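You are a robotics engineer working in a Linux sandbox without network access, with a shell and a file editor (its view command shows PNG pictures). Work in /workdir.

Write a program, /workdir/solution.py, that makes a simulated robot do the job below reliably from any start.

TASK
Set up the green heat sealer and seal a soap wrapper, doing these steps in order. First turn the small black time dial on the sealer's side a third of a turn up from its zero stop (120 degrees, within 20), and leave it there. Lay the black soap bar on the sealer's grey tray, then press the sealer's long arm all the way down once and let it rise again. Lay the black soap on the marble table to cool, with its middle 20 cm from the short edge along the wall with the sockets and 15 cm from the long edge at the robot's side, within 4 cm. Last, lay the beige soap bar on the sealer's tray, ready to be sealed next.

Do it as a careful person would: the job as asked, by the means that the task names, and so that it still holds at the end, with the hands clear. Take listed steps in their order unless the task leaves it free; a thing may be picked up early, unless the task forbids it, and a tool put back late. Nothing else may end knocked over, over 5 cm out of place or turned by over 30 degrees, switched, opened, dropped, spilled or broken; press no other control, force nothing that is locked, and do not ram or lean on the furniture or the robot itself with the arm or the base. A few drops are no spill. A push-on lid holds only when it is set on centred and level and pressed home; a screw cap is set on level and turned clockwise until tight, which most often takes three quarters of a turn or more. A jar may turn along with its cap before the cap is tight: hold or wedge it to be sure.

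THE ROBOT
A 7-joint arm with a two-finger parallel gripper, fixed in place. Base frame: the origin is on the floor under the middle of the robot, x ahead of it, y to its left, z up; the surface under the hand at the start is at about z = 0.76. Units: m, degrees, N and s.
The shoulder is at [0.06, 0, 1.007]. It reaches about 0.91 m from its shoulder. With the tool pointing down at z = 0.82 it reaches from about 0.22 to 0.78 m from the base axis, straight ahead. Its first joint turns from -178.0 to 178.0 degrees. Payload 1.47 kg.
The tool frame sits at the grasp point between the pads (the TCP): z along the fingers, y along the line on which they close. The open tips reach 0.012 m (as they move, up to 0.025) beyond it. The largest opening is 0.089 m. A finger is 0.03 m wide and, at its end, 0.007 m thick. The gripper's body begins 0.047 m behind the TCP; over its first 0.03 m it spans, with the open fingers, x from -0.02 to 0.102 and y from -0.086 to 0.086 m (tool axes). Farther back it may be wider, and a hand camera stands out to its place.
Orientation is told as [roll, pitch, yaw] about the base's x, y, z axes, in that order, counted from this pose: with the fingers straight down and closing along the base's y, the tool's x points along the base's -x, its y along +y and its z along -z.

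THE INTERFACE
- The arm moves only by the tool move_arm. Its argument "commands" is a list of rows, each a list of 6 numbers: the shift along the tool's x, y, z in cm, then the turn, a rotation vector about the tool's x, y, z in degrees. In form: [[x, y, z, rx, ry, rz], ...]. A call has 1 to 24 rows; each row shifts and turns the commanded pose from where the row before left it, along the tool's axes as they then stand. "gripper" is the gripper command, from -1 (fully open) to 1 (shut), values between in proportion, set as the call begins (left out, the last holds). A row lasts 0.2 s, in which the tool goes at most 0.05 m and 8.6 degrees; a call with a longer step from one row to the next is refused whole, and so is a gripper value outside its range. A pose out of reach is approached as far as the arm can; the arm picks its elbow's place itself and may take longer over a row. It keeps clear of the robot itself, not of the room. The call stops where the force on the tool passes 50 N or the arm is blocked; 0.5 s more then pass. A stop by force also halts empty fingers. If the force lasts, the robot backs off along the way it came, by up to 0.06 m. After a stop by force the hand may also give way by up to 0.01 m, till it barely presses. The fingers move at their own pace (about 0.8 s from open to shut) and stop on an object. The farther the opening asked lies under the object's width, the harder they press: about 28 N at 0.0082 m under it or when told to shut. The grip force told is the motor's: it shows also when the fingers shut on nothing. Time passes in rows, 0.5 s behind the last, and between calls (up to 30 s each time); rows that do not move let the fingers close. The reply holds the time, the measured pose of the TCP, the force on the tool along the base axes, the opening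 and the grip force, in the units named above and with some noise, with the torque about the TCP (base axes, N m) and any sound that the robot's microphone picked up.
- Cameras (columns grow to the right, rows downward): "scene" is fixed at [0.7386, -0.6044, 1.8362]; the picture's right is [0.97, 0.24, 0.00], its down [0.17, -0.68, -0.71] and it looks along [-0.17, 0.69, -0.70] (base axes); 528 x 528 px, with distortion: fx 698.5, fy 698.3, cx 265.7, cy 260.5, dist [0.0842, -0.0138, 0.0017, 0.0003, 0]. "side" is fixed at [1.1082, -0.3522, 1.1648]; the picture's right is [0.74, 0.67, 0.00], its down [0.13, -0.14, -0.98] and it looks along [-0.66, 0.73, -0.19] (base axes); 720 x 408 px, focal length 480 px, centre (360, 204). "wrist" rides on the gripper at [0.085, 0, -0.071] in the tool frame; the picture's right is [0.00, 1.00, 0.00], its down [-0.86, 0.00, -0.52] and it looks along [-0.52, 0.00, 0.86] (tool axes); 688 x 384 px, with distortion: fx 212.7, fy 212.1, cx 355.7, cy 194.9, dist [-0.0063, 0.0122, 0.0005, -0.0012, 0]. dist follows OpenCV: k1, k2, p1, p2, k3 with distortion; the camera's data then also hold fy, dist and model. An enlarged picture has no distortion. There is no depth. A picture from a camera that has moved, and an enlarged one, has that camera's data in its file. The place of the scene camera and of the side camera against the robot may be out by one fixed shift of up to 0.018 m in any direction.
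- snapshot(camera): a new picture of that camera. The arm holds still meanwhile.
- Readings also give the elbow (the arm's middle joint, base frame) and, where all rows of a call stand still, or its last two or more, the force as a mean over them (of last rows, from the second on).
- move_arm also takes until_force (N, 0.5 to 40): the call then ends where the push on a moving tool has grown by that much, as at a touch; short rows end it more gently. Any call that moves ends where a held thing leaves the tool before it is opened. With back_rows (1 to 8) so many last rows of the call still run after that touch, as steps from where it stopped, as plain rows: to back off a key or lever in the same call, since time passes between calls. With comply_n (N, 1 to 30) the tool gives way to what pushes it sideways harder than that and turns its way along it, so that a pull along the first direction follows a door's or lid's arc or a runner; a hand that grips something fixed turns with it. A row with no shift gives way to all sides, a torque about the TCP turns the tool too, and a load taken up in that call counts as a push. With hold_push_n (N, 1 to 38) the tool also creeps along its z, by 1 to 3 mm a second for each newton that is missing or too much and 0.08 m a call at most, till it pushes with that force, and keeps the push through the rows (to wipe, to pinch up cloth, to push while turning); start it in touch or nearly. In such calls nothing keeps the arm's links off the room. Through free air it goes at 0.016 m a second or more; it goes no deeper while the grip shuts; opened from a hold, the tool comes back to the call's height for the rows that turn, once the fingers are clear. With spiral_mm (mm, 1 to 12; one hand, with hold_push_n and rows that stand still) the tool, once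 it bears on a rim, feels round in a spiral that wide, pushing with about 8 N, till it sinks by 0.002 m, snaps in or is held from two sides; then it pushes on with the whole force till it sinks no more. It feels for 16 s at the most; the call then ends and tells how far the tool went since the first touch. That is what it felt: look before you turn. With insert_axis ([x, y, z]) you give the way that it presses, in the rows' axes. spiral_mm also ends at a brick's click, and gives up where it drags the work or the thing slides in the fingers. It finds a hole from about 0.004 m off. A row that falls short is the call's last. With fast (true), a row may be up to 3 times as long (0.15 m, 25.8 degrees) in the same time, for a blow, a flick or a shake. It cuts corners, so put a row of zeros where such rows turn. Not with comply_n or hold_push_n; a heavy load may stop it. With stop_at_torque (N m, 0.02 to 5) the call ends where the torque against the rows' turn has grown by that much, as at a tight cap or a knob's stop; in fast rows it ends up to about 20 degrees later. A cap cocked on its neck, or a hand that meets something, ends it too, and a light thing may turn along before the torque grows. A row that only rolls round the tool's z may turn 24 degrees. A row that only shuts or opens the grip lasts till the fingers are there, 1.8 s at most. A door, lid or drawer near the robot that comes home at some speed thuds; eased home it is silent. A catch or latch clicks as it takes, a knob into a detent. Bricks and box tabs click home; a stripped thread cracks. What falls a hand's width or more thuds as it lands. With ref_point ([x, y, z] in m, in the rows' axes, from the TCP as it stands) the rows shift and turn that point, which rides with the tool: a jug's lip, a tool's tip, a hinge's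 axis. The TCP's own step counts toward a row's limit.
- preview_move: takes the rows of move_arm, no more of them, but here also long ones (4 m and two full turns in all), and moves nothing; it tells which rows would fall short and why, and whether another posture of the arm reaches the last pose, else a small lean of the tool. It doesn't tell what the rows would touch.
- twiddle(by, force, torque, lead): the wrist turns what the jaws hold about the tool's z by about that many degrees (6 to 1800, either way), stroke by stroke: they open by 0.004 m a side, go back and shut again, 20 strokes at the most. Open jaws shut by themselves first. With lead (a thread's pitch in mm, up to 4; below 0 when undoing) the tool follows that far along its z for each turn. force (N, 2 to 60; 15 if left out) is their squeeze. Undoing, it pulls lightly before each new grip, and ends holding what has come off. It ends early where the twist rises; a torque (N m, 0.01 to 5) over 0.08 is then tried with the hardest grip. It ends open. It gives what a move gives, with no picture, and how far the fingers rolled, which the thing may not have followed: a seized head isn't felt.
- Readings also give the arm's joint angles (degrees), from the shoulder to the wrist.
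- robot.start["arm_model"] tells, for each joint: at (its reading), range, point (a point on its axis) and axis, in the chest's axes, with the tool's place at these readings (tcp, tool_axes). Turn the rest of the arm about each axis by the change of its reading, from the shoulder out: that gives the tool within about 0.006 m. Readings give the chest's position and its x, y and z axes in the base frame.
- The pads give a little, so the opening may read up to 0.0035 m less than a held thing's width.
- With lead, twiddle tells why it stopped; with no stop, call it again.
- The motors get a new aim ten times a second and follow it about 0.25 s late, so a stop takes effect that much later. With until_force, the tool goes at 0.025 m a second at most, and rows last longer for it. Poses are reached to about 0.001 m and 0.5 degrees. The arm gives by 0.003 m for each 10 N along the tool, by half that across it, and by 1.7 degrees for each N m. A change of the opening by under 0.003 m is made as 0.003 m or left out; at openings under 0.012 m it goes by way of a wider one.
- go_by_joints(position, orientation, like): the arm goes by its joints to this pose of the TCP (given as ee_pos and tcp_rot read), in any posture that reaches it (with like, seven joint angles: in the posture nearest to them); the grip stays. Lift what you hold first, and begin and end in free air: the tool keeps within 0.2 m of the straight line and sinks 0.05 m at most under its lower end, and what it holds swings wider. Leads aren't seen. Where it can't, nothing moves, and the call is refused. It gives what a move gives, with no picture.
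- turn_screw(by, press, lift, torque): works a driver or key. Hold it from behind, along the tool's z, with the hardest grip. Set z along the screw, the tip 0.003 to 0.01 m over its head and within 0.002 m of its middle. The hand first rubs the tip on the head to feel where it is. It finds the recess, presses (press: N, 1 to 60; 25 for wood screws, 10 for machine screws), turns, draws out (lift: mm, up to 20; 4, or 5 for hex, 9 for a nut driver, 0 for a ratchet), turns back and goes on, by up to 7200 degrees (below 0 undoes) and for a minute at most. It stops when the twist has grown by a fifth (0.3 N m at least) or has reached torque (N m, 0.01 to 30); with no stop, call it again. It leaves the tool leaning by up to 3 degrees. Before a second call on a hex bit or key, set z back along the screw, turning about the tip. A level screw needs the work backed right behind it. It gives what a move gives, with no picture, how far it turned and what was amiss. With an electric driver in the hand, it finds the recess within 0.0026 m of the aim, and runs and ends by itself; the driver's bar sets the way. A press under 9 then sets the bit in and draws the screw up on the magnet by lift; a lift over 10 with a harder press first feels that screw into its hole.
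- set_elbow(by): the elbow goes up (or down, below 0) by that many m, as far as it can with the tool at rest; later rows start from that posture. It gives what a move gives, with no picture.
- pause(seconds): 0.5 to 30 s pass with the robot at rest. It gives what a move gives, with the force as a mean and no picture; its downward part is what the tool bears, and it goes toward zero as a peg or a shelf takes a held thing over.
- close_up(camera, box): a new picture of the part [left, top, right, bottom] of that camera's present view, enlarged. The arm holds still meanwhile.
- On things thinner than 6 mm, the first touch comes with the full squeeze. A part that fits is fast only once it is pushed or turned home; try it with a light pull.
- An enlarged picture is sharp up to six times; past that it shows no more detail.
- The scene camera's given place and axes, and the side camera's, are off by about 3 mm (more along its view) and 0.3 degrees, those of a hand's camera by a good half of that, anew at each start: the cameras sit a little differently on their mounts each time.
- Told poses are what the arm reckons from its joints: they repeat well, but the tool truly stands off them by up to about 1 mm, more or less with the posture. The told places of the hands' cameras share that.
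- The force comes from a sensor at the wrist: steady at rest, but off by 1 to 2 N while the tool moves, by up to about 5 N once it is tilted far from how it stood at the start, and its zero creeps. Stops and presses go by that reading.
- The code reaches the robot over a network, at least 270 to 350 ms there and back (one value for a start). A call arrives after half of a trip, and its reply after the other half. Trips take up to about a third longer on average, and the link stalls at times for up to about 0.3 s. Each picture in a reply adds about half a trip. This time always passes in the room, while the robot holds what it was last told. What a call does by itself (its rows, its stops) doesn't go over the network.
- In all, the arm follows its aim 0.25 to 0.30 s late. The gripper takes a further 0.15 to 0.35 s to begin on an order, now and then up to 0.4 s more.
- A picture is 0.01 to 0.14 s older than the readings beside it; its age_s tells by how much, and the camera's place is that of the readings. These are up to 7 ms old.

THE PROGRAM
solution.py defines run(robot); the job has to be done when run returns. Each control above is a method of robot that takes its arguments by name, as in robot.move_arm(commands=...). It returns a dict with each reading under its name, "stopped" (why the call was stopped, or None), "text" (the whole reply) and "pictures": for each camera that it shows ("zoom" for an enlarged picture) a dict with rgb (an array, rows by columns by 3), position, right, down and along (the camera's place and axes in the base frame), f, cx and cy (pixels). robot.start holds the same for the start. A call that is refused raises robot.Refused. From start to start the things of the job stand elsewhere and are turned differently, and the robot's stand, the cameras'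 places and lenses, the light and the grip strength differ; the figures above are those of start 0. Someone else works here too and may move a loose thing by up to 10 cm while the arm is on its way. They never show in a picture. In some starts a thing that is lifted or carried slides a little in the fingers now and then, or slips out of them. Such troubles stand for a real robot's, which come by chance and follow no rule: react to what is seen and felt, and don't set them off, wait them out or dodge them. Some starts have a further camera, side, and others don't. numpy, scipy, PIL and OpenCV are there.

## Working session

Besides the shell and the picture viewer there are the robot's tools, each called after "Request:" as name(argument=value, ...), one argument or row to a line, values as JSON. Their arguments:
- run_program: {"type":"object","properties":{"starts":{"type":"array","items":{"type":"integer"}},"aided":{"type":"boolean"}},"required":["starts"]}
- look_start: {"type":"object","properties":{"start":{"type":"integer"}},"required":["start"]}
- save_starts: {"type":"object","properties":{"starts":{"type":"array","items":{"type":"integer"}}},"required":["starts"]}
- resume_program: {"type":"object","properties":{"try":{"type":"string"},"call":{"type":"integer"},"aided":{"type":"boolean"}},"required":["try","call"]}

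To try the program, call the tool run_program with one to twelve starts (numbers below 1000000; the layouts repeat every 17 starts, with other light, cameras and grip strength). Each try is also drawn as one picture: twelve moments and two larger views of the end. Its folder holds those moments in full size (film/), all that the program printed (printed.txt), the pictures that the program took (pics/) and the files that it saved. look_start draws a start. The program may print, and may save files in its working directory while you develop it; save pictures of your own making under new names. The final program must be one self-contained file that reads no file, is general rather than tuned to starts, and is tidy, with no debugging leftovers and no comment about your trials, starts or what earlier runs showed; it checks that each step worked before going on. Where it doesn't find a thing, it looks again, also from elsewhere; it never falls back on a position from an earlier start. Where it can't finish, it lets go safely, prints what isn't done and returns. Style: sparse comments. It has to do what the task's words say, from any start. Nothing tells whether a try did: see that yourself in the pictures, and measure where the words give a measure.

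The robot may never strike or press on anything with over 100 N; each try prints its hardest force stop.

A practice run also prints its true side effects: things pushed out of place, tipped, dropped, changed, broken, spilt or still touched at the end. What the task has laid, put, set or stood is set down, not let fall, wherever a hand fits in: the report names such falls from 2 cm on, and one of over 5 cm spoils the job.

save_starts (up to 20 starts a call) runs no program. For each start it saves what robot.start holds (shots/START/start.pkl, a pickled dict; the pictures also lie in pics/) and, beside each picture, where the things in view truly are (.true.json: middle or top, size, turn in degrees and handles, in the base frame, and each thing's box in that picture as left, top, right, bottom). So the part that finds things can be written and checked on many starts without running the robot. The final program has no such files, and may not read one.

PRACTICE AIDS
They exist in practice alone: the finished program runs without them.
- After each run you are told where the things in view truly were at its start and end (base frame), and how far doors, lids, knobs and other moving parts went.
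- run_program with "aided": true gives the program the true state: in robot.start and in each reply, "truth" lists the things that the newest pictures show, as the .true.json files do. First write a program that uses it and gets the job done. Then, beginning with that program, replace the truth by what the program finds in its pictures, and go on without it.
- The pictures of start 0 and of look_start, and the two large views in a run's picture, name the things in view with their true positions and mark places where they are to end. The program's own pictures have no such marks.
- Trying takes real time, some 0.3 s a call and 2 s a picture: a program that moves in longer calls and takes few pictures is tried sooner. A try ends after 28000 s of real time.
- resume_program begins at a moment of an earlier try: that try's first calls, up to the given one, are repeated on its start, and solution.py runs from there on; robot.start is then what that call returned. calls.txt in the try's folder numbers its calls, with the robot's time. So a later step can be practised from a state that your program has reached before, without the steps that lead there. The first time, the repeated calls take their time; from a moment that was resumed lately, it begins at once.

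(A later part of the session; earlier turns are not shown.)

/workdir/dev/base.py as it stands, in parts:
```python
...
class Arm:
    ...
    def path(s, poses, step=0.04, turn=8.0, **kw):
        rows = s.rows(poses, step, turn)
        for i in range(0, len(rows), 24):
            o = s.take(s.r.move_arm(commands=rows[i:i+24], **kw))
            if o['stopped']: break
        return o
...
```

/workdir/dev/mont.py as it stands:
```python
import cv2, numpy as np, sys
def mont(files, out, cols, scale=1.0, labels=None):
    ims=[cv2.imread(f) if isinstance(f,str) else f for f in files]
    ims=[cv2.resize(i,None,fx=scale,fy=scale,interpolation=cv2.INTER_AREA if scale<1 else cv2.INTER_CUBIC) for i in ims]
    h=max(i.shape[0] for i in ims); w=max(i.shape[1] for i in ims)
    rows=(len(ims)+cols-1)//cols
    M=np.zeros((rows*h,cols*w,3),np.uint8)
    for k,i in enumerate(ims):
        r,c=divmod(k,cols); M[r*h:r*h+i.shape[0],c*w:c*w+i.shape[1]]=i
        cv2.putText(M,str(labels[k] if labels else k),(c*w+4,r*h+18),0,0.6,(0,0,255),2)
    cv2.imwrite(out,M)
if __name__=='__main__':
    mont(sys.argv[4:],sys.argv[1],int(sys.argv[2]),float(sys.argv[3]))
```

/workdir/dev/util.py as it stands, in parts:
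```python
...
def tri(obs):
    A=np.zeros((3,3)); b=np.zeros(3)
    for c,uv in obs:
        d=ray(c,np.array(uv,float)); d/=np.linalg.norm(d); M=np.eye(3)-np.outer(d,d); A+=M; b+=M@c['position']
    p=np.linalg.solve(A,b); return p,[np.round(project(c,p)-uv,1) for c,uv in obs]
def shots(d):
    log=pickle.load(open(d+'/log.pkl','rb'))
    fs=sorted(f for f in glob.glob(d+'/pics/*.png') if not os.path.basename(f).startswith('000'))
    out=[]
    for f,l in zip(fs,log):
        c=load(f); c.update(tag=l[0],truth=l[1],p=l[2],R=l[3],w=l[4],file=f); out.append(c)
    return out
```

View /workdir/dev/m1.png

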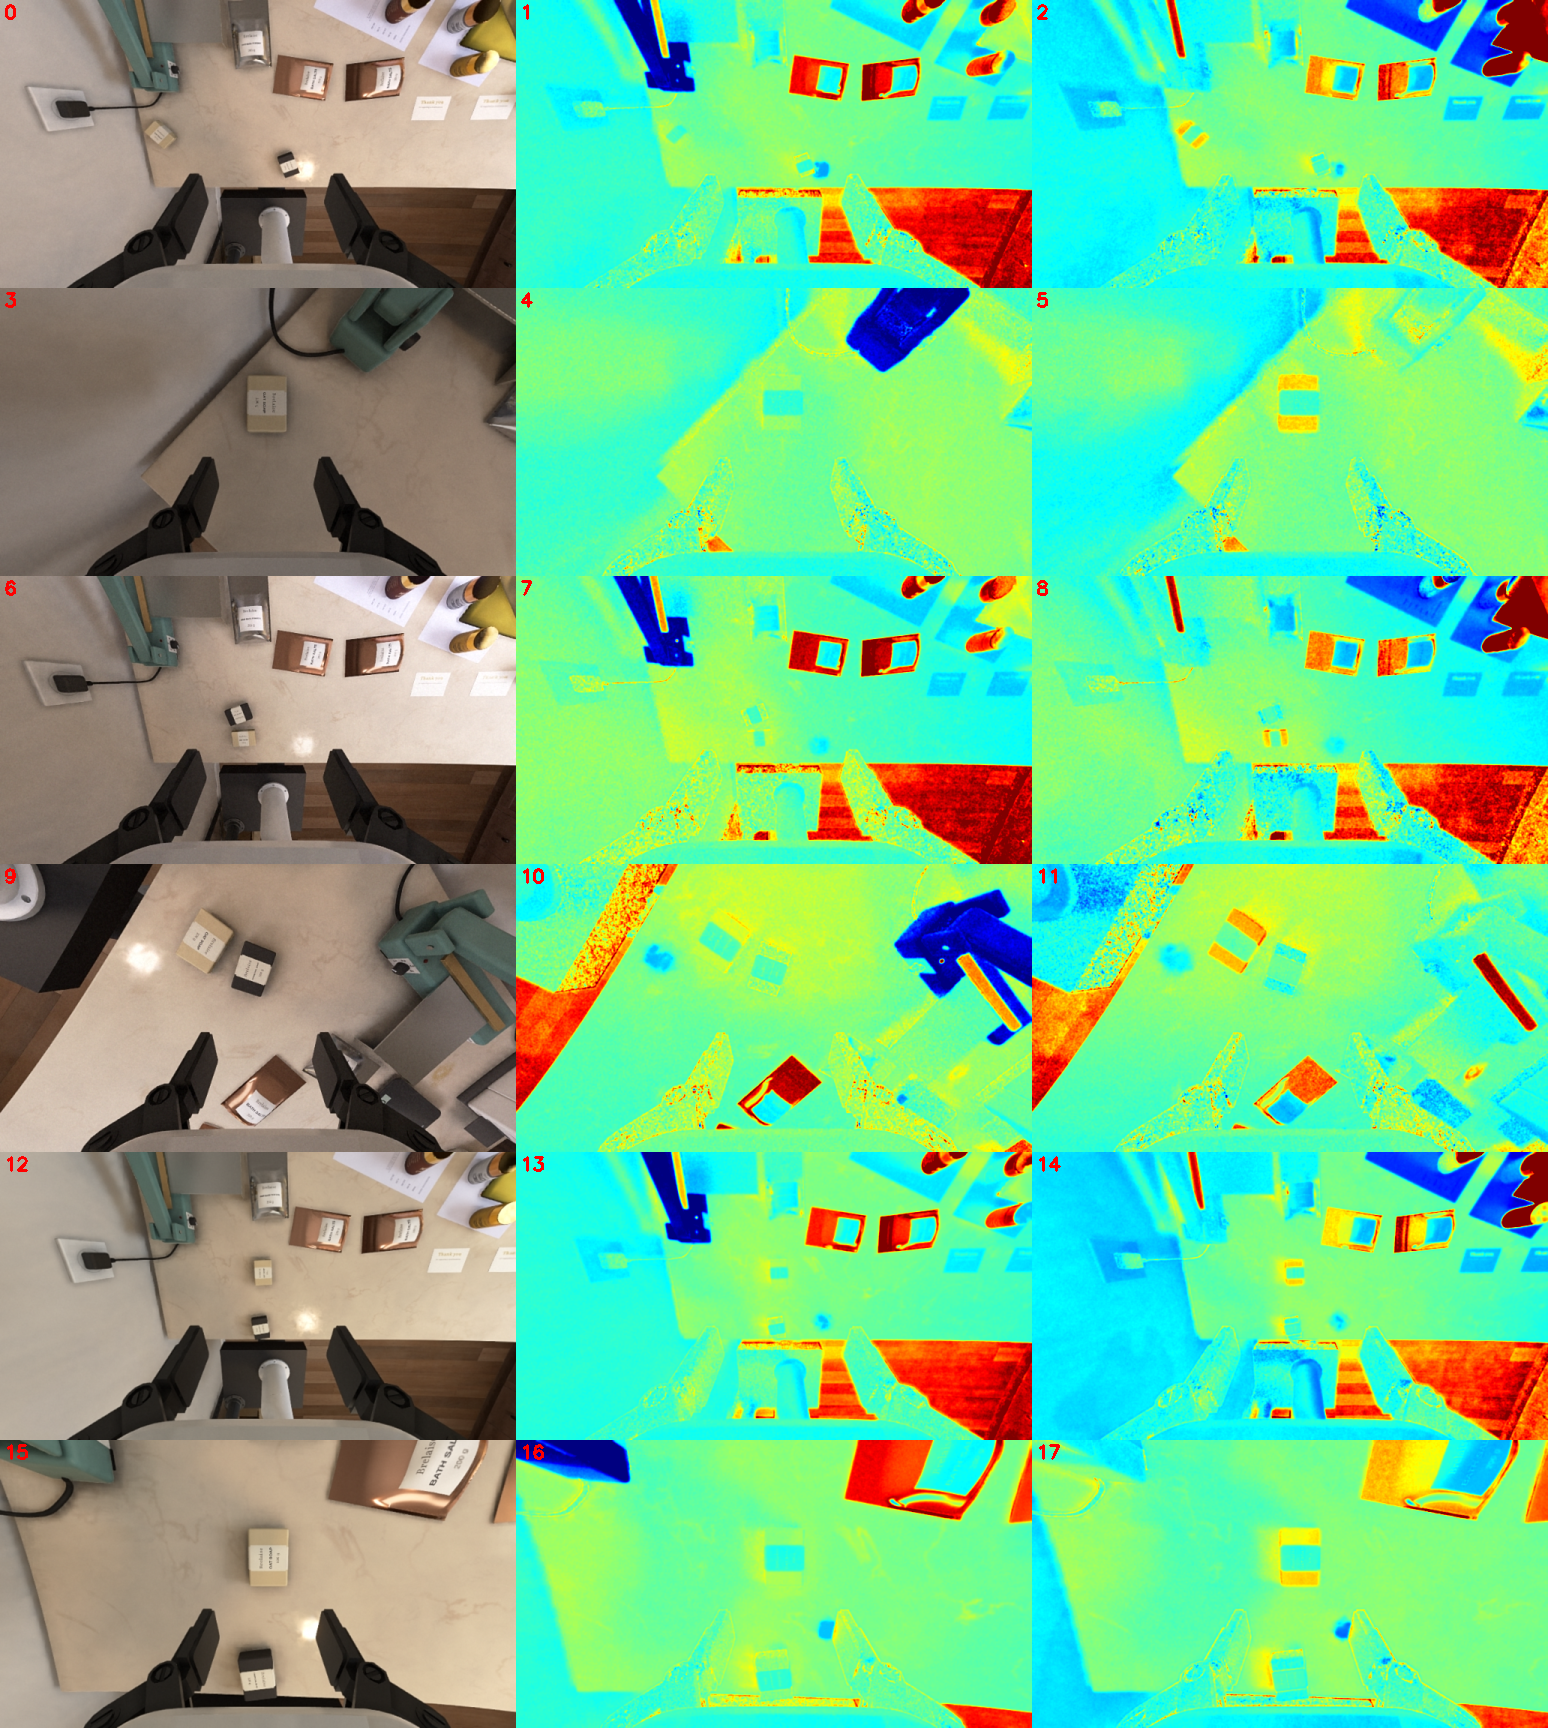

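```bash
cd /workdir; mkdir -p src; cat > src/a_geometry.py <<'E'
"""Set the heat sealer's dial, seal the black soap, lay it out to cool and load the beige one."""
from dataclasses import dataclass, replace
from itertools import product

import cv2
import numpy as np
from scipy.optimize import minimize
from scipy.spatial.transform import Rotation

TABLE_Z = 0.76
DIAL_TURN = 120.0
COOL_FROM_WALL_EDGE, COOL_FROM_NEAR_EDGE, COOL_TOLERANCE = 0.20, 0.15, 0.04

SOAP = np.array([0.080, 0.055, 0.024])
BAND = 0.040

# The sealer's own frame: origin in the middle of the dial's label, x from the hinge
# to the handle, y into the housing, z up.
DIAL_HEIGHT, LABEL_HALF, KNOB_RADIUS, KNOB_LENGTH = 0.030, 0.020, 0.011, 0.015
HINGE = np.array([-0.035, 0.040, 0.055])
LEVER_RAISED, HANDLE_REACH, HANDLE_TOP = 22.0, 0.25, 0.031
TRAY_LO, TRAY_HI = np.array([0.060, -0.154, -0.030]), np.array([0.210, 0.028, 0.028])

MAX_OPENING, FINGER_HALF = 0.089, 0.015
X, Y, Z = np.eye(3)
FLIP = np.diag([1.0, -1.0, -1.0])
SIGNS = np.array(list(product((-1.0, 1.0), repeat=3)))


class Unfinished(Exception):
    pass


# ---------------------------------------------------------------- geometry

def turn(axis, degrees):
    return Rotation.from_rotvec(np.asarray(axis) * np.radians(degrees)).as_matrix()


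def wrap(degrees, period=360.0):
    return (degrees + period / 2) % period - period / 2


def unit(v):
    return v / np.linalg.norm(v)


def bearing(v):
    return float(np.degrees(np.arctan2(v[1], v[0])))


@dataclass
class Pose:
    p: np.ndarray
    R: np.ndarray

    def __call__(self, points):
        return np.asarray(points, float) @ self.R.T + self.p

    def __matmul__(self, other):
        return replace(other, p=self(other.p), R=self.R @ other.R)

    def inverse(self):
        return Pose(-self.R.T @ self.p, self.R.T)

    def shifted(self, by):
        return replace(self, p=self.p + by)

    def angle_to(self, other):
        return np.degrees(Rotation.from_matrix(self.R.T @ other.R).magnitude())


@dataclass
class Box(Pose):
    half: np.ndarray

    def corners(self):
        return self(SIGNS * self.half)

    def distance(self, points):
        d = np.abs((points - self.p) @ self.R) - self.half
        return np.linalg.norm(np.maximum(d, 0), axis=-1) + np.minimum(d.max(-1), 0)

    def grown(self, by):
        return replace(self, half=self.half + by)

    def samples(self, spacing=0.014):
        grid = [np.linspace(-h, h, int(np.ceil(2 * h / spacing)) + 1) for h in self.half]
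        points = np.array(list(product(*grid)))
        return self(points[np.isclose(np.abs(points), self.half).sum(1) >= 2])


def level(p, yaw=0.0):
    return Pose(np.array(p, float), turn(Z, yaw))


def box(lo, hi):
    lo, hi = np.array(lo, float), np.array(hi, float)
    return Box((lo + hi) / 2, np.eye(3), np.abs(hi - lo) / 2)


def hand(p, heading, tilt=0.0, lean=0.0):
    """Tool pose with the camera side toward `heading` and the fingers tilted that way."""
    R = Rotation.from_euler("ZYX", [heading, -tilt, lean], degrees=True).as_matrix()
    return Pose(np.array(p, float), R @ FLIP)


def fingertip(opening):
    """How far the tips reach beyond the TCP: the fingers swing on links."""
    return np.sqrt(0.055 ** 2 - (opening / 2 - 0.009) ** 2) - 0.030


def finger_boxes(opening):
    tip, gap = fingertip(opening), opening / 2
    parts = [box([-0.022, -0.052, -0.077], [0.022, 0.052, -0.045])]
    for s in (-1, 1):
        parts += [box([-FINGER_HALF, s * gap, tip - 0.04], [FINGER_HALF, s * (gap + 0.007), tip]),
                  box([-0.008, s * gap, tip - 0.04], [0.008, s * (gap + 0.013), tip - 0.014]),
                  box([-0.013, s * gap, tip - 0.055], [0.013, s * (gap + 0.024), tip - 0.038]),
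                  box([-0.010, s * 0.01, -0.085], [0.010, s * (gap + 0.045), tip - 0.053])]
    return parts


HAND_BACK = [box([-0.038, -0.050, -0.150], [0.038, 0.050, -0.077]),
             box([-0.045, -0.045, -0.290], [0.045, 0.045, -0.150]),
             box([-0.066, -0.020, -0.125], [-0.035, 0.020, -0.075]),
             box([0.072, -0.014, -0.096], [0.104, 0.014, -0.060]),
             box([0.038, -0.005, -0.125], [0.075, 0.005, -0.085])]


def lever_frame(angle):
    return Pose(HINGE, turn(-Y, angle))


def sealer_boxes(angle=LEVER_RAISED):
    lever = lever_frame(angle)
    return {"housing": box([-0.055, 0, -0.025], [0.265, 0.080, 0.025]),
            "label": box([-LABEL_HALF, -0.001, -LABEL_HALF], [LABEL_HALF, 0, LABEL_HALF]),
            "knob": box([-KNOB_RADIUS, -KNOB_LENGTH, -KNOB_RADIUS], [KNOB_RADIUS, 0, KNOB_RADIUS]),
            "strip": box([0.025, 0.030, 0.025], [0.245, 0.050, 0.032]),
            "tray": box([*TRAY_LO[:2], 0.025], TRAY_HI),
            "cheeks": box([-0.053, 0.002, 0.025], [-0.015, 0.078, 0.075]),
            "pressure bar": lever @ box([0.06, -0.008, -0.023], [0.28, 0.008, -0.012]),
            "lever": lever @ box([-0.015, -0.022, -0.012], [0.300, 0.022, 0.014]),
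            "handle": lever @ box([0.225, -0.025, 0.014], [0.295, 0.025, HANDLE_TOP])}


E
cat > src/b_vision.py <<'E'
# ------------------------------------------------------------------ vision

class Picture:
    """A wrist picture in log colours (brightness, red over green, green over blue)."""

    def __init__(self, data, tool, opening):
        self.eye = np.array(data["position"], float)
        self.axes = np.array([data["right"], data["down"], data["along"]], float)
        self.focal = np.array([data["f"], data.get("fy", data["f"])], float)
        self.centre = np.array([data["cx"], data["cy"]], float)
        self.dist = np.zeros(5) if data.get("dist") is None else np.array(data["dist"], float)
        log = np.log(cv2.GaussianBlur(np.asarray(data["rgb"], np.float32), (0, 0), 0.7) + 4)
        self.colours = np.dstack([log.mean(2), log[..., 0] - log[..., 1], log[..., 1] - log[..., 2]])
        self.size = np.array(log.shape[1::-1])
        self.open_view = np.full(log.shape[:2], 255, np.uint8)
        for part in finger_boxes(opening):
            fill(self.open_view, self.project((tool @ part.grown(0.003)).corners()), 0)

    def project(self, points):
        c = (np.asarray(points) - self.eye) @ self.axes.T
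        x, y = np.moveaxis(c[..., :2] / np.maximum(c[..., 2:], 1e-3), -1, 0)
        k1, k2, p1, p2, k3 = self.dist
        r2 = np.minimum(x * x + y * y, 4.0)
        gain = 1 + r2 * (k1 + r2 * (k2 + r2 * k3))
        skew = np.clip([x * y, x * x, y * y], -4, 4)
        x = x * gain + 2 * p1 * skew[0] + p2 * (r2 + 2 * skew[1])
        y = y * gain + 2 * p2 * skew[0] + p1 * (r2 + 2 * skew[2])
        return np.clip(np.stack([x, y], -1) * self.focal + self.centre, -2e4, 2e4)


class Sheet:
    """A picture resampled on the x-y plane of a frame."""

    def __init__(self, picture, frame, size, step):
        self.eye, self.frame, self.step = picture.eye, frame, step
        self.middle = np.round(np.array(size) / step / 2)
        u, v = np.meshgrid(*[np.arange(-m, m + 1) * step for m in self.middle])
        self.points = frame(np.dstack([u, v, 0 * u]))
        pixels = picture.project(self.points).astype(np.float32)
        self.colours = cv2.remap(picture.colours, pixels, None, cv2.INTER_LINEAR,
                                 borderMode=cv2.BORDER_REPLICATE)
        self.seen = cv2.remap(picture.open_view, pixels, None, cv2.INTER_NEAREST) > 0

    @classmethod
    def facing(cls, picture, point, size, step):
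        normal = unit(point - picture.eye)
        u = unit(np.cross(picture.axes[1] + 0.3 * picture.axes[0], normal))
        frame = Pose(point, np.column_stack([u, np.cross(normal, u), normal]))
        return cls(picture, frame, (size, size), step)

    def pixels(self, points):
        eye = (self.eye - self.frame.p) @ self.frame.R
        rays = (points - self.eye) @ self.frame.R
        scale = np.abs(eye[2]) / np.maximum(-np.sign(eye[2]) * rays[:, 2:], 1e-3)
        return np.clip((eye[:2] + rays[:, :2] * scale) / self.step + self.middle, -2e4, 2e4)

    def paint(self, shapes):
        """Class map of convex shapes, given as (class, points) from back to front."""
        classes = np.zeros(self.seen.shape, np.uint8)
        for value, points in shapes:
            fill(classes, self.pixels(points), value)
        return classes


def fill(image, pixels, value):
    hull = cv2.convexHull(np.round(pixels * 16).astype(np.int32))
    cv2.fillConvexPoly(image, hull, value, cv2.LINE_8, 4)


def ramp(values, zero, one):
    return np.clip((values - zero) / (one - zero), 0, 1)


def maximise(score, start, steps):
    start, steps = np.array(start, float), np.array(steps, float)
    for scale in (1.0, 0.3):
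        simplex = np.vstack([np.zeros(len(start)), scale * np.eye(len(start))])
        best = minimize(lambda d: -score(start + d * steps), simplex[0], method="Nelder-Mead",
                        options={"initial_simplex": simplex, "xatol": 0.02, "fatol": 1e-4})
        start = start + best.x * steps
    return start, -best.fun


def overlap(mask, evidence, seen):
    """Soft intersection over union of a painted mask and a map of evidence from 0 to 1."""
    mask = mask & seen
    common = evidence[mask].sum()
    return common / (np.count_nonzero(mask) + evidence[seen].sum() - common + 1e-6)


def marble_colour(picture, point):
    sheet = Sheet(picture, level(point), (0.25, 0.45), 0.005)
    return np.median(sheet.colours[sheet.seen], axis=0)


def greenness(sheet, marble):
    light, red, yellow = np.moveaxis(sheet.colours - marble, -1, 0)
    return ramp(red, -0.10, -0.22) * ramp(light, -2.0, -1.6) * ramp(yellow, -0.22, -0.16)


def sealer_match(sheet, evidence, sealer, angle=LEVER_RAISED):
    shapes = [(int(name in ("housing", "cheeks", "lever")), sealer(part.corners()))
              for name, part in sealer_boxes(angle).items()]
    return overlap(sheet.paint(shapes) > 0, evidence, sheet.seen)


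def find_sealer(picture, marble, guess=None):
    """Fit the sealer's outline to the green in a picture; returns its frame and the match."""
    middle = np.array([0.09, 0.04, 0.05])
    if guess is None:
        wide = Sheet(picture, level([0.6, 0, TABLE_Z + DIAL_HEIGHT + middle[2]]), (1.2, 1.8), 0.005)
        green = ((greenness(wide, marble) > 0.5) & wide.seen).astype(np.uint8)
        count, blobs, stats, _ = cv2.connectedComponentsWithStats(green)
        if count < 2:
            return None, 0.0
        spot = wide.points[blobs == 1 + np.argmax(stats[1:, cv2.CC_STAT_AREA])].mean(0)
        yaws = range(-180, 180, 30)
    else:
        spot, yaws = guess(middle), [bearing(guess.R[:, 0])]
    sheet = Sheet.facing(picture, spot, 0.6, 0.004 if guess is None else 0.002)
    evidence = greenness(sheet, marble)

    def frame(v):
        return level([v[0], v[1], spot[2]], v[2]) @ level(-middle)

    def score(v):
        return sealer_match(sheet, evidence, frame(v))

    starts = sorted(([*spot[:2], yaw] for yaw in yaws), key=score)[-4:]
    v, match = max((maximise(score, s, [0.02, 0.02, 10]) for s in starts), key=lambda r: r[1])
    return frame(v), match


def lever_angle(picture, marble, sealer):
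    sheet = Sheet.facing(picture, sealer([0.1, 0.04, 0.07]), 0.6, 0.002)
    evidence = greenness(sheet, marble)
    return max(range(0, 28), key=lambda angle: sealer_match(sheet, evidence, sealer, angle))


def knob_face(radius=KNOB_RADIUS, depth=KNOB_LENGTH):
    a = np.linspace(0, 2 * np.pi, 36, endpoint=False)
    return np.column_stack([radius * np.sin(a), np.full(len(a), -depth), radius * np.cos(a)])


def find_dial(picture, marble, sealer):
    """Refine the sealer's place on the dial's white label and black knob."""
    label = np.array([[x, -0.0005, z] for x in (-LABEL_HALF, LABEL_HALF) for z in (-LABEL_HALF, LABEL_HALF)])
    knob = np.vstack([knob_face(), knob_face(depth=0)])
    housing = sealer_boxes()["housing"].corners()
    match = 0.0
    for size, step, stride in ((0.10, 0.0008, 0.005), (0.06, 0.00025, 0.001)):
        sheet = Sheet.facing(picture, sealer.p, size, step)
        green = greenness(sheet, marble)
        light = sheet.colours[..., 0] - np.median(sheet.colours[..., 0][green >= green.max() / 2])
        white, black = ramp(light, 0.0, 0.4) * (1 - green), ramp(light, -0.2, -0.55) * (1 - green)
        evidence = np.stack([np.full_like(green, 0.45), green, white, black]) * sheet.seen
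        rows, columns = np.indices(green.shape)

        def frame(v, base=sealer):
            return base.shifted(sheet.frame.R @ v)

        def score(v):
            at = frame(v)
            classes = sheet.paint([(1, at(housing)), (2, at(label)), (3, at(knob))])
            return evidence[classes, rows, columns].sum() / (sheet.seen.sum() + 1)

        v, _ = maximise(score, [0, 0, 0], [stride, stride, 2 * stride])
        sealer = frame(v)
        classes = sheet.paint([(2, sealer(label)), (3, sealer(knob))])
        match = min(e[(classes == k) & sheet.seen].sum() / np.count_nonzero(classes == k)
                    for k, e in ((2, white), (3, black)))
    return sealer, match


def read_pointer(picture, sealer):
    """The white mark's angle, clockwise from straight up, or None."""
    face = sealer @ Pose(np.array([0, -KNOB_LENGTH, 0]), np.column_stack([X, Z, -Y]))
    sheet = Sheet(picture, face, (0.03, 0.03), 0.0002)
    u, v = np.moveaxis(face.inverse()(sheet.points)[..., :2], -1, 0)
    disc = np.hypot(u, v) < 0.8 * KNOB_RADIUS
    light = sheet.colours[..., 0]
    mark = disc & (light > np.median(light[disc]) + 0.6)
    count, blobs, stats, _ = cv2.connectedComponentsWithStats(mark.astype(np.uint8))
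    if count < 2:
        return None
    mark = blobs == 1 + np.argmax(stats[1:, cv2.CC_STAT_AREA])
    if not 8e-6 < mark.sum() * sheet.step ** 2 < 4e-5:
        return None
    return float(np.degrees(np.arctan2(u[mark].mean(), v[mark].mean())))


def find_corner(picture, sealer):
    """Frame at the table's corner: x along the wall, y toward the wall, from the two edges."""
    top = sealer([-0.15, -0.15, -DIAL_HEIGHT])

    def edge(yaw, axis):
        sheet = Sheet(picture, level(top, yaw), (0.8, 0.9), 0.003)
        light, seen = sheet.colours[..., 0], sheet.seen
        local = sealer.inverse()(sheet.points)
        if axis == 0:
            inner, outer, allowed = np.s_[:, 4:], np.s_[:, :-4], local[2:-2].T
            allowed = local[:, 2:-2, 0] < -0.08
        else:
            inner, outer = np.s_[:-4], np.s_[4:]
            allowed = local[2:-2, :, 1] > 0.06
        drop = ramp(light[inner] - light[outer], 0.1, 0.6) * (seen[inner] & seen[outer] & allowed)
        lengths = cv2.blur(drop.sum(axis)[None] * sheet.step, (3, 1))[0]
        return lengths.max(), (np.argmax(lengths) + 2 - sheet.middle[axis]) * sheet.step

    yaw = bearing(sealer.R[:, 0])
    for spread in (np.arange(-15, 16, 1.5), np.arange(-1, 1.1, 0.25)):
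        yaw = max(yaw + spread, key=lambda a: edge(a, 0)[0])
    (near_length, x), (wall_length, y) = edge(yaw, 0), edge(yaw, 1)
    if near_length < 0.25 or wall_length < 0.12:
        return None
    return level(top, yaw) @ level([x, y, 0])


def soapness(sheet, marble, colour):
    """Evidence from 0 to 1 for the soap's bare ends, against their surroundings."""
    light, red, yellow = np.moveaxis(sheet.colours - marble, -1, 0)
    if colour == "black":
        kernel = np.ones((2 * round(0.03 / sheet.step) + 1,) * 2, np.uint8)
        light = np.minimum(light, 0.1)
        dip = cv2.morphologyEx(light, cv2.MORPH_BLACKHAT, kernel)
        return ramp(dip, 0.35, 0.85) * ramp(np.abs(red), 0.2, 0.12) * sheet.seen
    tint = yellow - np.abs(red - 0.01)
    plain = sheet.seen & (np.abs(tint) < 0.05)
    reach = 0.05 / sheet.step
    size = (2 * round(reach) + 1,) * 2
    around = cv2.blur(tint * plain, size) / (cv2.blur(plain.astype(np.float32), size) + 0.05)
    return ramp(tint - around, 0.02, 0.07) * ramp(red, 0.11, 0.07) * ramp(light, -1.2, -0.9) * sheet.seen


def soap_spots(sheet, evidence, count):
    """The likeliest (place, yaw) of two bare ends with a paper band between them."""
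    best, best_yaw = np.full(evidence.shape, -1.0, np.float32), np.zeros(evidence.shape)
    middle = round(0.03 / sheet.step)
    for yaw in range(0, 180, 15):
        R = turn(Z, yaw)[:2, :2] / sheet.step
        kernel = np.zeros((2 * middle + 1,) * 2, np.float32)
        fill(kernel, SIGNS[::2, :2] * [0.007, 0.022] @ R.T + middle, 1)
        ends = cv2.filter2D(evidence.astype(np.float32), -1, kernel / kernel.sum())

        def at(x, y):
            return np.roll(ends, -np.round(R @ [x, y]).astype(int)[::-1], (0, 1))

        beside = sum(at(x, y) for x in (-0.03, 0.03) for y in (-0.056, 0.056)) / 4
        score = np.minimum(at(0.03, 0), at(-0.03, 0)) - ends - 0.5 * beside
        best_yaw[score > best] = yaw
        best = np.maximum(best, score)
    spots = []
    while len(spots) < count and best.max() > 0.15:
        row, column = np.unravel_index(np.argmax(best), best.shape)
        spots.append((sheet.points[row, column], best_yaw[row, column] + bearing(sheet.frame.R[:, 0])))
        cv2.circle(best, (int(column), int(row)), round(0.04 / sheet.step), -1, -1)
    return spots


def rounded(lo, hi, radius=0.003):
    part = box(lo, hi)
    return np.vstack([part(SIGNS * (part.half - radius * (1 - axis))) for axis in (X, Y, Z)])


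SOAP_SLABS = [(1, rounded(-SOAP / 2, [-BAND / 2, *SOAP[1:] / 2])),
              (1, rounded([BAND / 2, *-SOAP[1:] / 2], SOAP / 2)),
              (0, box([-BAND / 2, *-SOAP[1:] / 2], [BAND / 2, *SOAP[1:] / 2]).corners())]


def fit_soap(picture, marble, colour, spot, yaw, floor):
    """Fit the bar lying flat, standing on an edge or resting askew; returns its box and the match."""
    sheet = Sheet.facing(picture, np.array([*spot[:2], floor + SOAP[2] / 2]), 0.17, 0.001)
    evidence = soapness(sheet, marble, colour)
    near = np.linalg.norm(sheet.points - sheet.frame.p, axis=-1) < 0.075

    def match(pose):
        slabs = sorted(((k, pose(points)) for k, points in SOAP_SLABS),
                       key=lambda slab: -np.linalg.norm(slab[1].mean(0) - sheet.eye))
        ends = sheet.paint(slabs) > 0
        shown = np.count_nonzero(ends & sheet.seen) / (np.count_nonzero(ends) + 1)
        return overlap(ends, evidence, sheet.seen & near) * min(1.0, shown / 0.7)

    def resting(roll, height):
        def pose(v):
            return Pose(np.array([v[0], v[1], floor + height / 2]), turn(Z, v[2]) @ turn(X, roll))
        v, score = maximise(lambda v: match(pose(v)), [*spot[:2], yaw], [0.006, 0.006, 8])
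        return pose(v), score

    pose, score = resting(0, SOAP[2])
    if score < 0.75:
        def askew(v, base=pose):
            return Pose(base.p + sheet.frame.R @ v[:3],
                        base.R @ Rotation.from_rotvec(v[3:], degrees=True).as_matrix())
        v, free = maximise(lambda v: match(askew(v)), np.zeros(6), [0.004, 0.004, -0.015, 12, 12, 5])
        others = [resting(90, SOAP[1]), (askew(v), free)]
        pose, score = max([(pose, score)] + [(p, s - 0.06) for p, s in others], key=lambda r: r[1])
    return Box(pose.p, pose.R, SOAP / 2), score


def find_soap(picture, marble, colour, sealer):
    """The best match for a bar on the table or on the tray, as (box, match)."""
    table, tray = sealer.p[2] - DIAL_HEIGHT, sealer((TRAY_LO + TRAY_HI) / 2)
    tray[2] = sealer.p[2] + TRAY_HI[2]
    found = (None, 0.0)
    for middle, size in (([0.52, 0.05, table], (0.8, 1.0)), (tray, (0.26, 0.26))):
        sheet = Sheet(picture, level(middle + SOAP[2] * Z), size, 0.002)
        for spot, yaw in soap_spots(sheet, soapness(sheet, marble, colour), 2):
            local = sealer.inverse()(spot)[:2]
            if np.all((local > TRAY_LO[:2]) & (local < TRAY_HI[:2])) == (middle is tray):
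                found = max(found, fit_soap(picture, marble, colour, spot, yaw, middle[2]), key=lambda r: r[1])
    return found


E
cat > dev/vis.py <<'E'
import sys, time
sys.path.insert(0,'/workdir/dev')
from util import load, shots, mont, glob, pickle, os, json
exec(open('/workdir/src/a_geometry.py').read()+open('/workdir/src/b_vision.py').read())
np.set_printoptions(precision=1,suppress=True,linewidth=200)
def pic(c): return Picture(c,Pose(c['p'],c['R']),c['w'])
def draw(c,P,parts,col=(0,0,255)):
    im=c['rgb'][...,::-1].copy() if isinstance(c,dict) else c
    for b in parts:
        cv2.polylines(im,[cv2.convexHull(np.round(P.project(b.corners())*16).astype(np.int32))],True,col,1,cv2.LINE_AA,4)
    return im
E
cat > dev/t1.py <<'E'
from vis import *
ims=[]
for i in range(1,13):
    S=shots(f'/workdir/runs/005_start{i}'); T={c['tag']:c for c in S}
    D=np.array([t['pivot'] for t in S[0]['truth'] if t['name']=='sealer time dial'][0])
    t0=time.time()
    P=pic(T['survey']); m=marble_colour(P,[0.42,0.03,0.76])
    s,q=find_sealer(P,m); out=[i,'S',(s.p-D)*1000,round(bearing(s.R[:,0]),1),round(q,2)]
    P2=pic(T['sealer']); s,q=find_sealer(P2,m,s); out+=['|',(s.p-D)*1000,round(bearing(s.R[:,0]),1),round(q,2),lever_angle(P2,m,s)]
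    if i in(1,2): ims+=[draw(draw(T['sealer'],P2,[s@b for b in sealer_boxes().values()]),P2,[Pose(T['sealer']['p'],T['sealer']['R'])@b for b in finger_boxes(T['sealer']['w'])],(0,255,0)),draw(draw(T['survey'],P,[s@b for b in sealer_boxes().values()]),P,[Pose(T['survey']['p'],T['survey']['R'])@b for b in finger_boxes(T['survey']['w'])],(0,255,0))]
    for k in('farzoom','nearzoom'):
        P3=pic(T[k]); s,q=find_dial(P3,m,s); r=read_pointer(P3,s); out+=['|',(s.p-D)*1000,round(q,2),r and round(r,1)]
    c=find_corner(P,level(D)); out+=['| C',(c.p-D-[-0.4,0.15,-0.03])*1000,round(bearing(c.R[:,0]),1)] if c else ['no corner']
    print(*out,'%.1fs'%(time.time()-t0))
mont(ims,'/workdir/dev/m1.png',2,1.3)
E
cd dev; python3 t1.py
```

```text
1 S [ 5.4  0.6 -0. ] 0.7 0.82 | [ 1.9 -4.7 -0. ] 2.8 0.73 23 | [ 1.1 -0.5  0.9] 0.86 -119.7 | [ 1.   3.3 -0.4] 0.79 -125.4 | C [ 1.  3. -0.] 0.0 0.7s
2 S [ 0.2 -4.8 -0. ] 0.2 0.81 | [ 0.7 -1.5 -0. ] 1.7 0.72 22 | [ 0.6  5.4 -4.1] 0.86 -120.9 | [ 0.4  8.7 -4.2] 0.83 -128.1 | C [-4.6 -5.2 -0. ] 0.5 0.6s
3 S [ 2.6 -3.4 -0. ] 0.1 0.82 | [-0.4 -2.2 -0. ] 0.8 0.7 23 | [ 0.1  3.  -3.1] 0.85 -123.1 | [ 0.1  7.3 -3.8] 0.82 -128.9 | C [-1.6 -5.2 -0. ] 0.5 0.6s
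4 S [ 0.7  2.8 -0. ] -1.6 0.81 | [ 2.5 -3.1 -0. ] 1.7 0.71 23 | [ 1.7  3.3 -2.1] 0.87 -121.9 | [ 1.3  5.6 -2.4] 0.8 -126.9 | C [ 1. -0. -0.] 0.0 0.6s
5 S [ 5.4 -1.9 -0. ] 1.3 0.78 | [  0.7 -10.1  -0. ] 2.3 0.71 23 | [ 0.6 -0.3 -2.5] 0.81 -121.7 | [ 0.6  2.6 -2.1] 0.75 -126.5 | C [-0.3 -1.1 -0. ] 0.2 0.7s
6 S [ 0.2 -2.6 -0. ] 0.4 0.81 | [ 1.1 -3.2 -0. ] 2.2 0.71 23 | [ 0.1  2.  -2.5] 0.86 -122.1 | [-0.4  4.3 -3.8] 0.81 -124.8 | C [ 1. -0. -0.] 0.0 0.6s
7 S [ 4.9 -2.1 -0. ] 3.9 0.8 | [ 1.9 -2.6 -0. ] 0.8 0.7 23 | [ 1.1  3.8 -3.6] 0.85 -123.5 | [ 0.9  5.2 -4.1] 0.83 -126.7 | C [ 1. -3. -0.] 0.0 0.7s
8 S [10.4 -2.3 -0. ] 3.2 0.8 | [-1.8 -3.9 -0. ] 1.0 0.71 23 | [-1.3  0.8 -1.5] 0.87 -128.0 | [-1.3  3.6 -1.1] 0.78 -129.7 | C [ 5.3 -1.9 -0. ] -0.2 0.7s
9 S [ 4.1 -0.4 -0. ] 0.7 0.82 | [ 2.1 -5.1 -0. ] 2.1 0.73 23 | [ 1.5 -1.1 -1.8] 0.87 -120.9 | [ 1.2  3.4 -2.9] 0.82 -128.5 | C [-2.9 -3.3 -0. ] 0.8 0.6s
10 S [ 3.   0.3 -0. ] 1.7 0.77 | [-1.3 -7.7 -0. ] 2.4 0.72 23 | [-1.5  0.1 -3. ] 0.86 -122.3 | [-1.4  0.2 -2.4] 0.76 -120.2 | C [-1.6 -5.2 -0. ] 0.5 0.6s
11 S [ 3.2 -1.6 -0. ] 4.4 0.8 | [-1.2  1.2 -0. ] 1.3 0.73 23 | [-0.7  6.  -2.6] 0.87 -123.6 | [-0.4  9.1 -3.4] 0.84 -128.4 | C [-0.3 -4.1 -0. ] 0.2 0.7s
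12 S [ 2.2 -6.4 -0. ] 0.1 0.78 | [ 0.4 -4.5 -0. ] 1.9 0.73 23 | [-0.1  3.2 -2.4] 0.86 -120.8 | [-0.   6.5 -2.9] 0.83 -126.4 | C [-11.4 -11.6  -0. ] 1.2 0.6s
```

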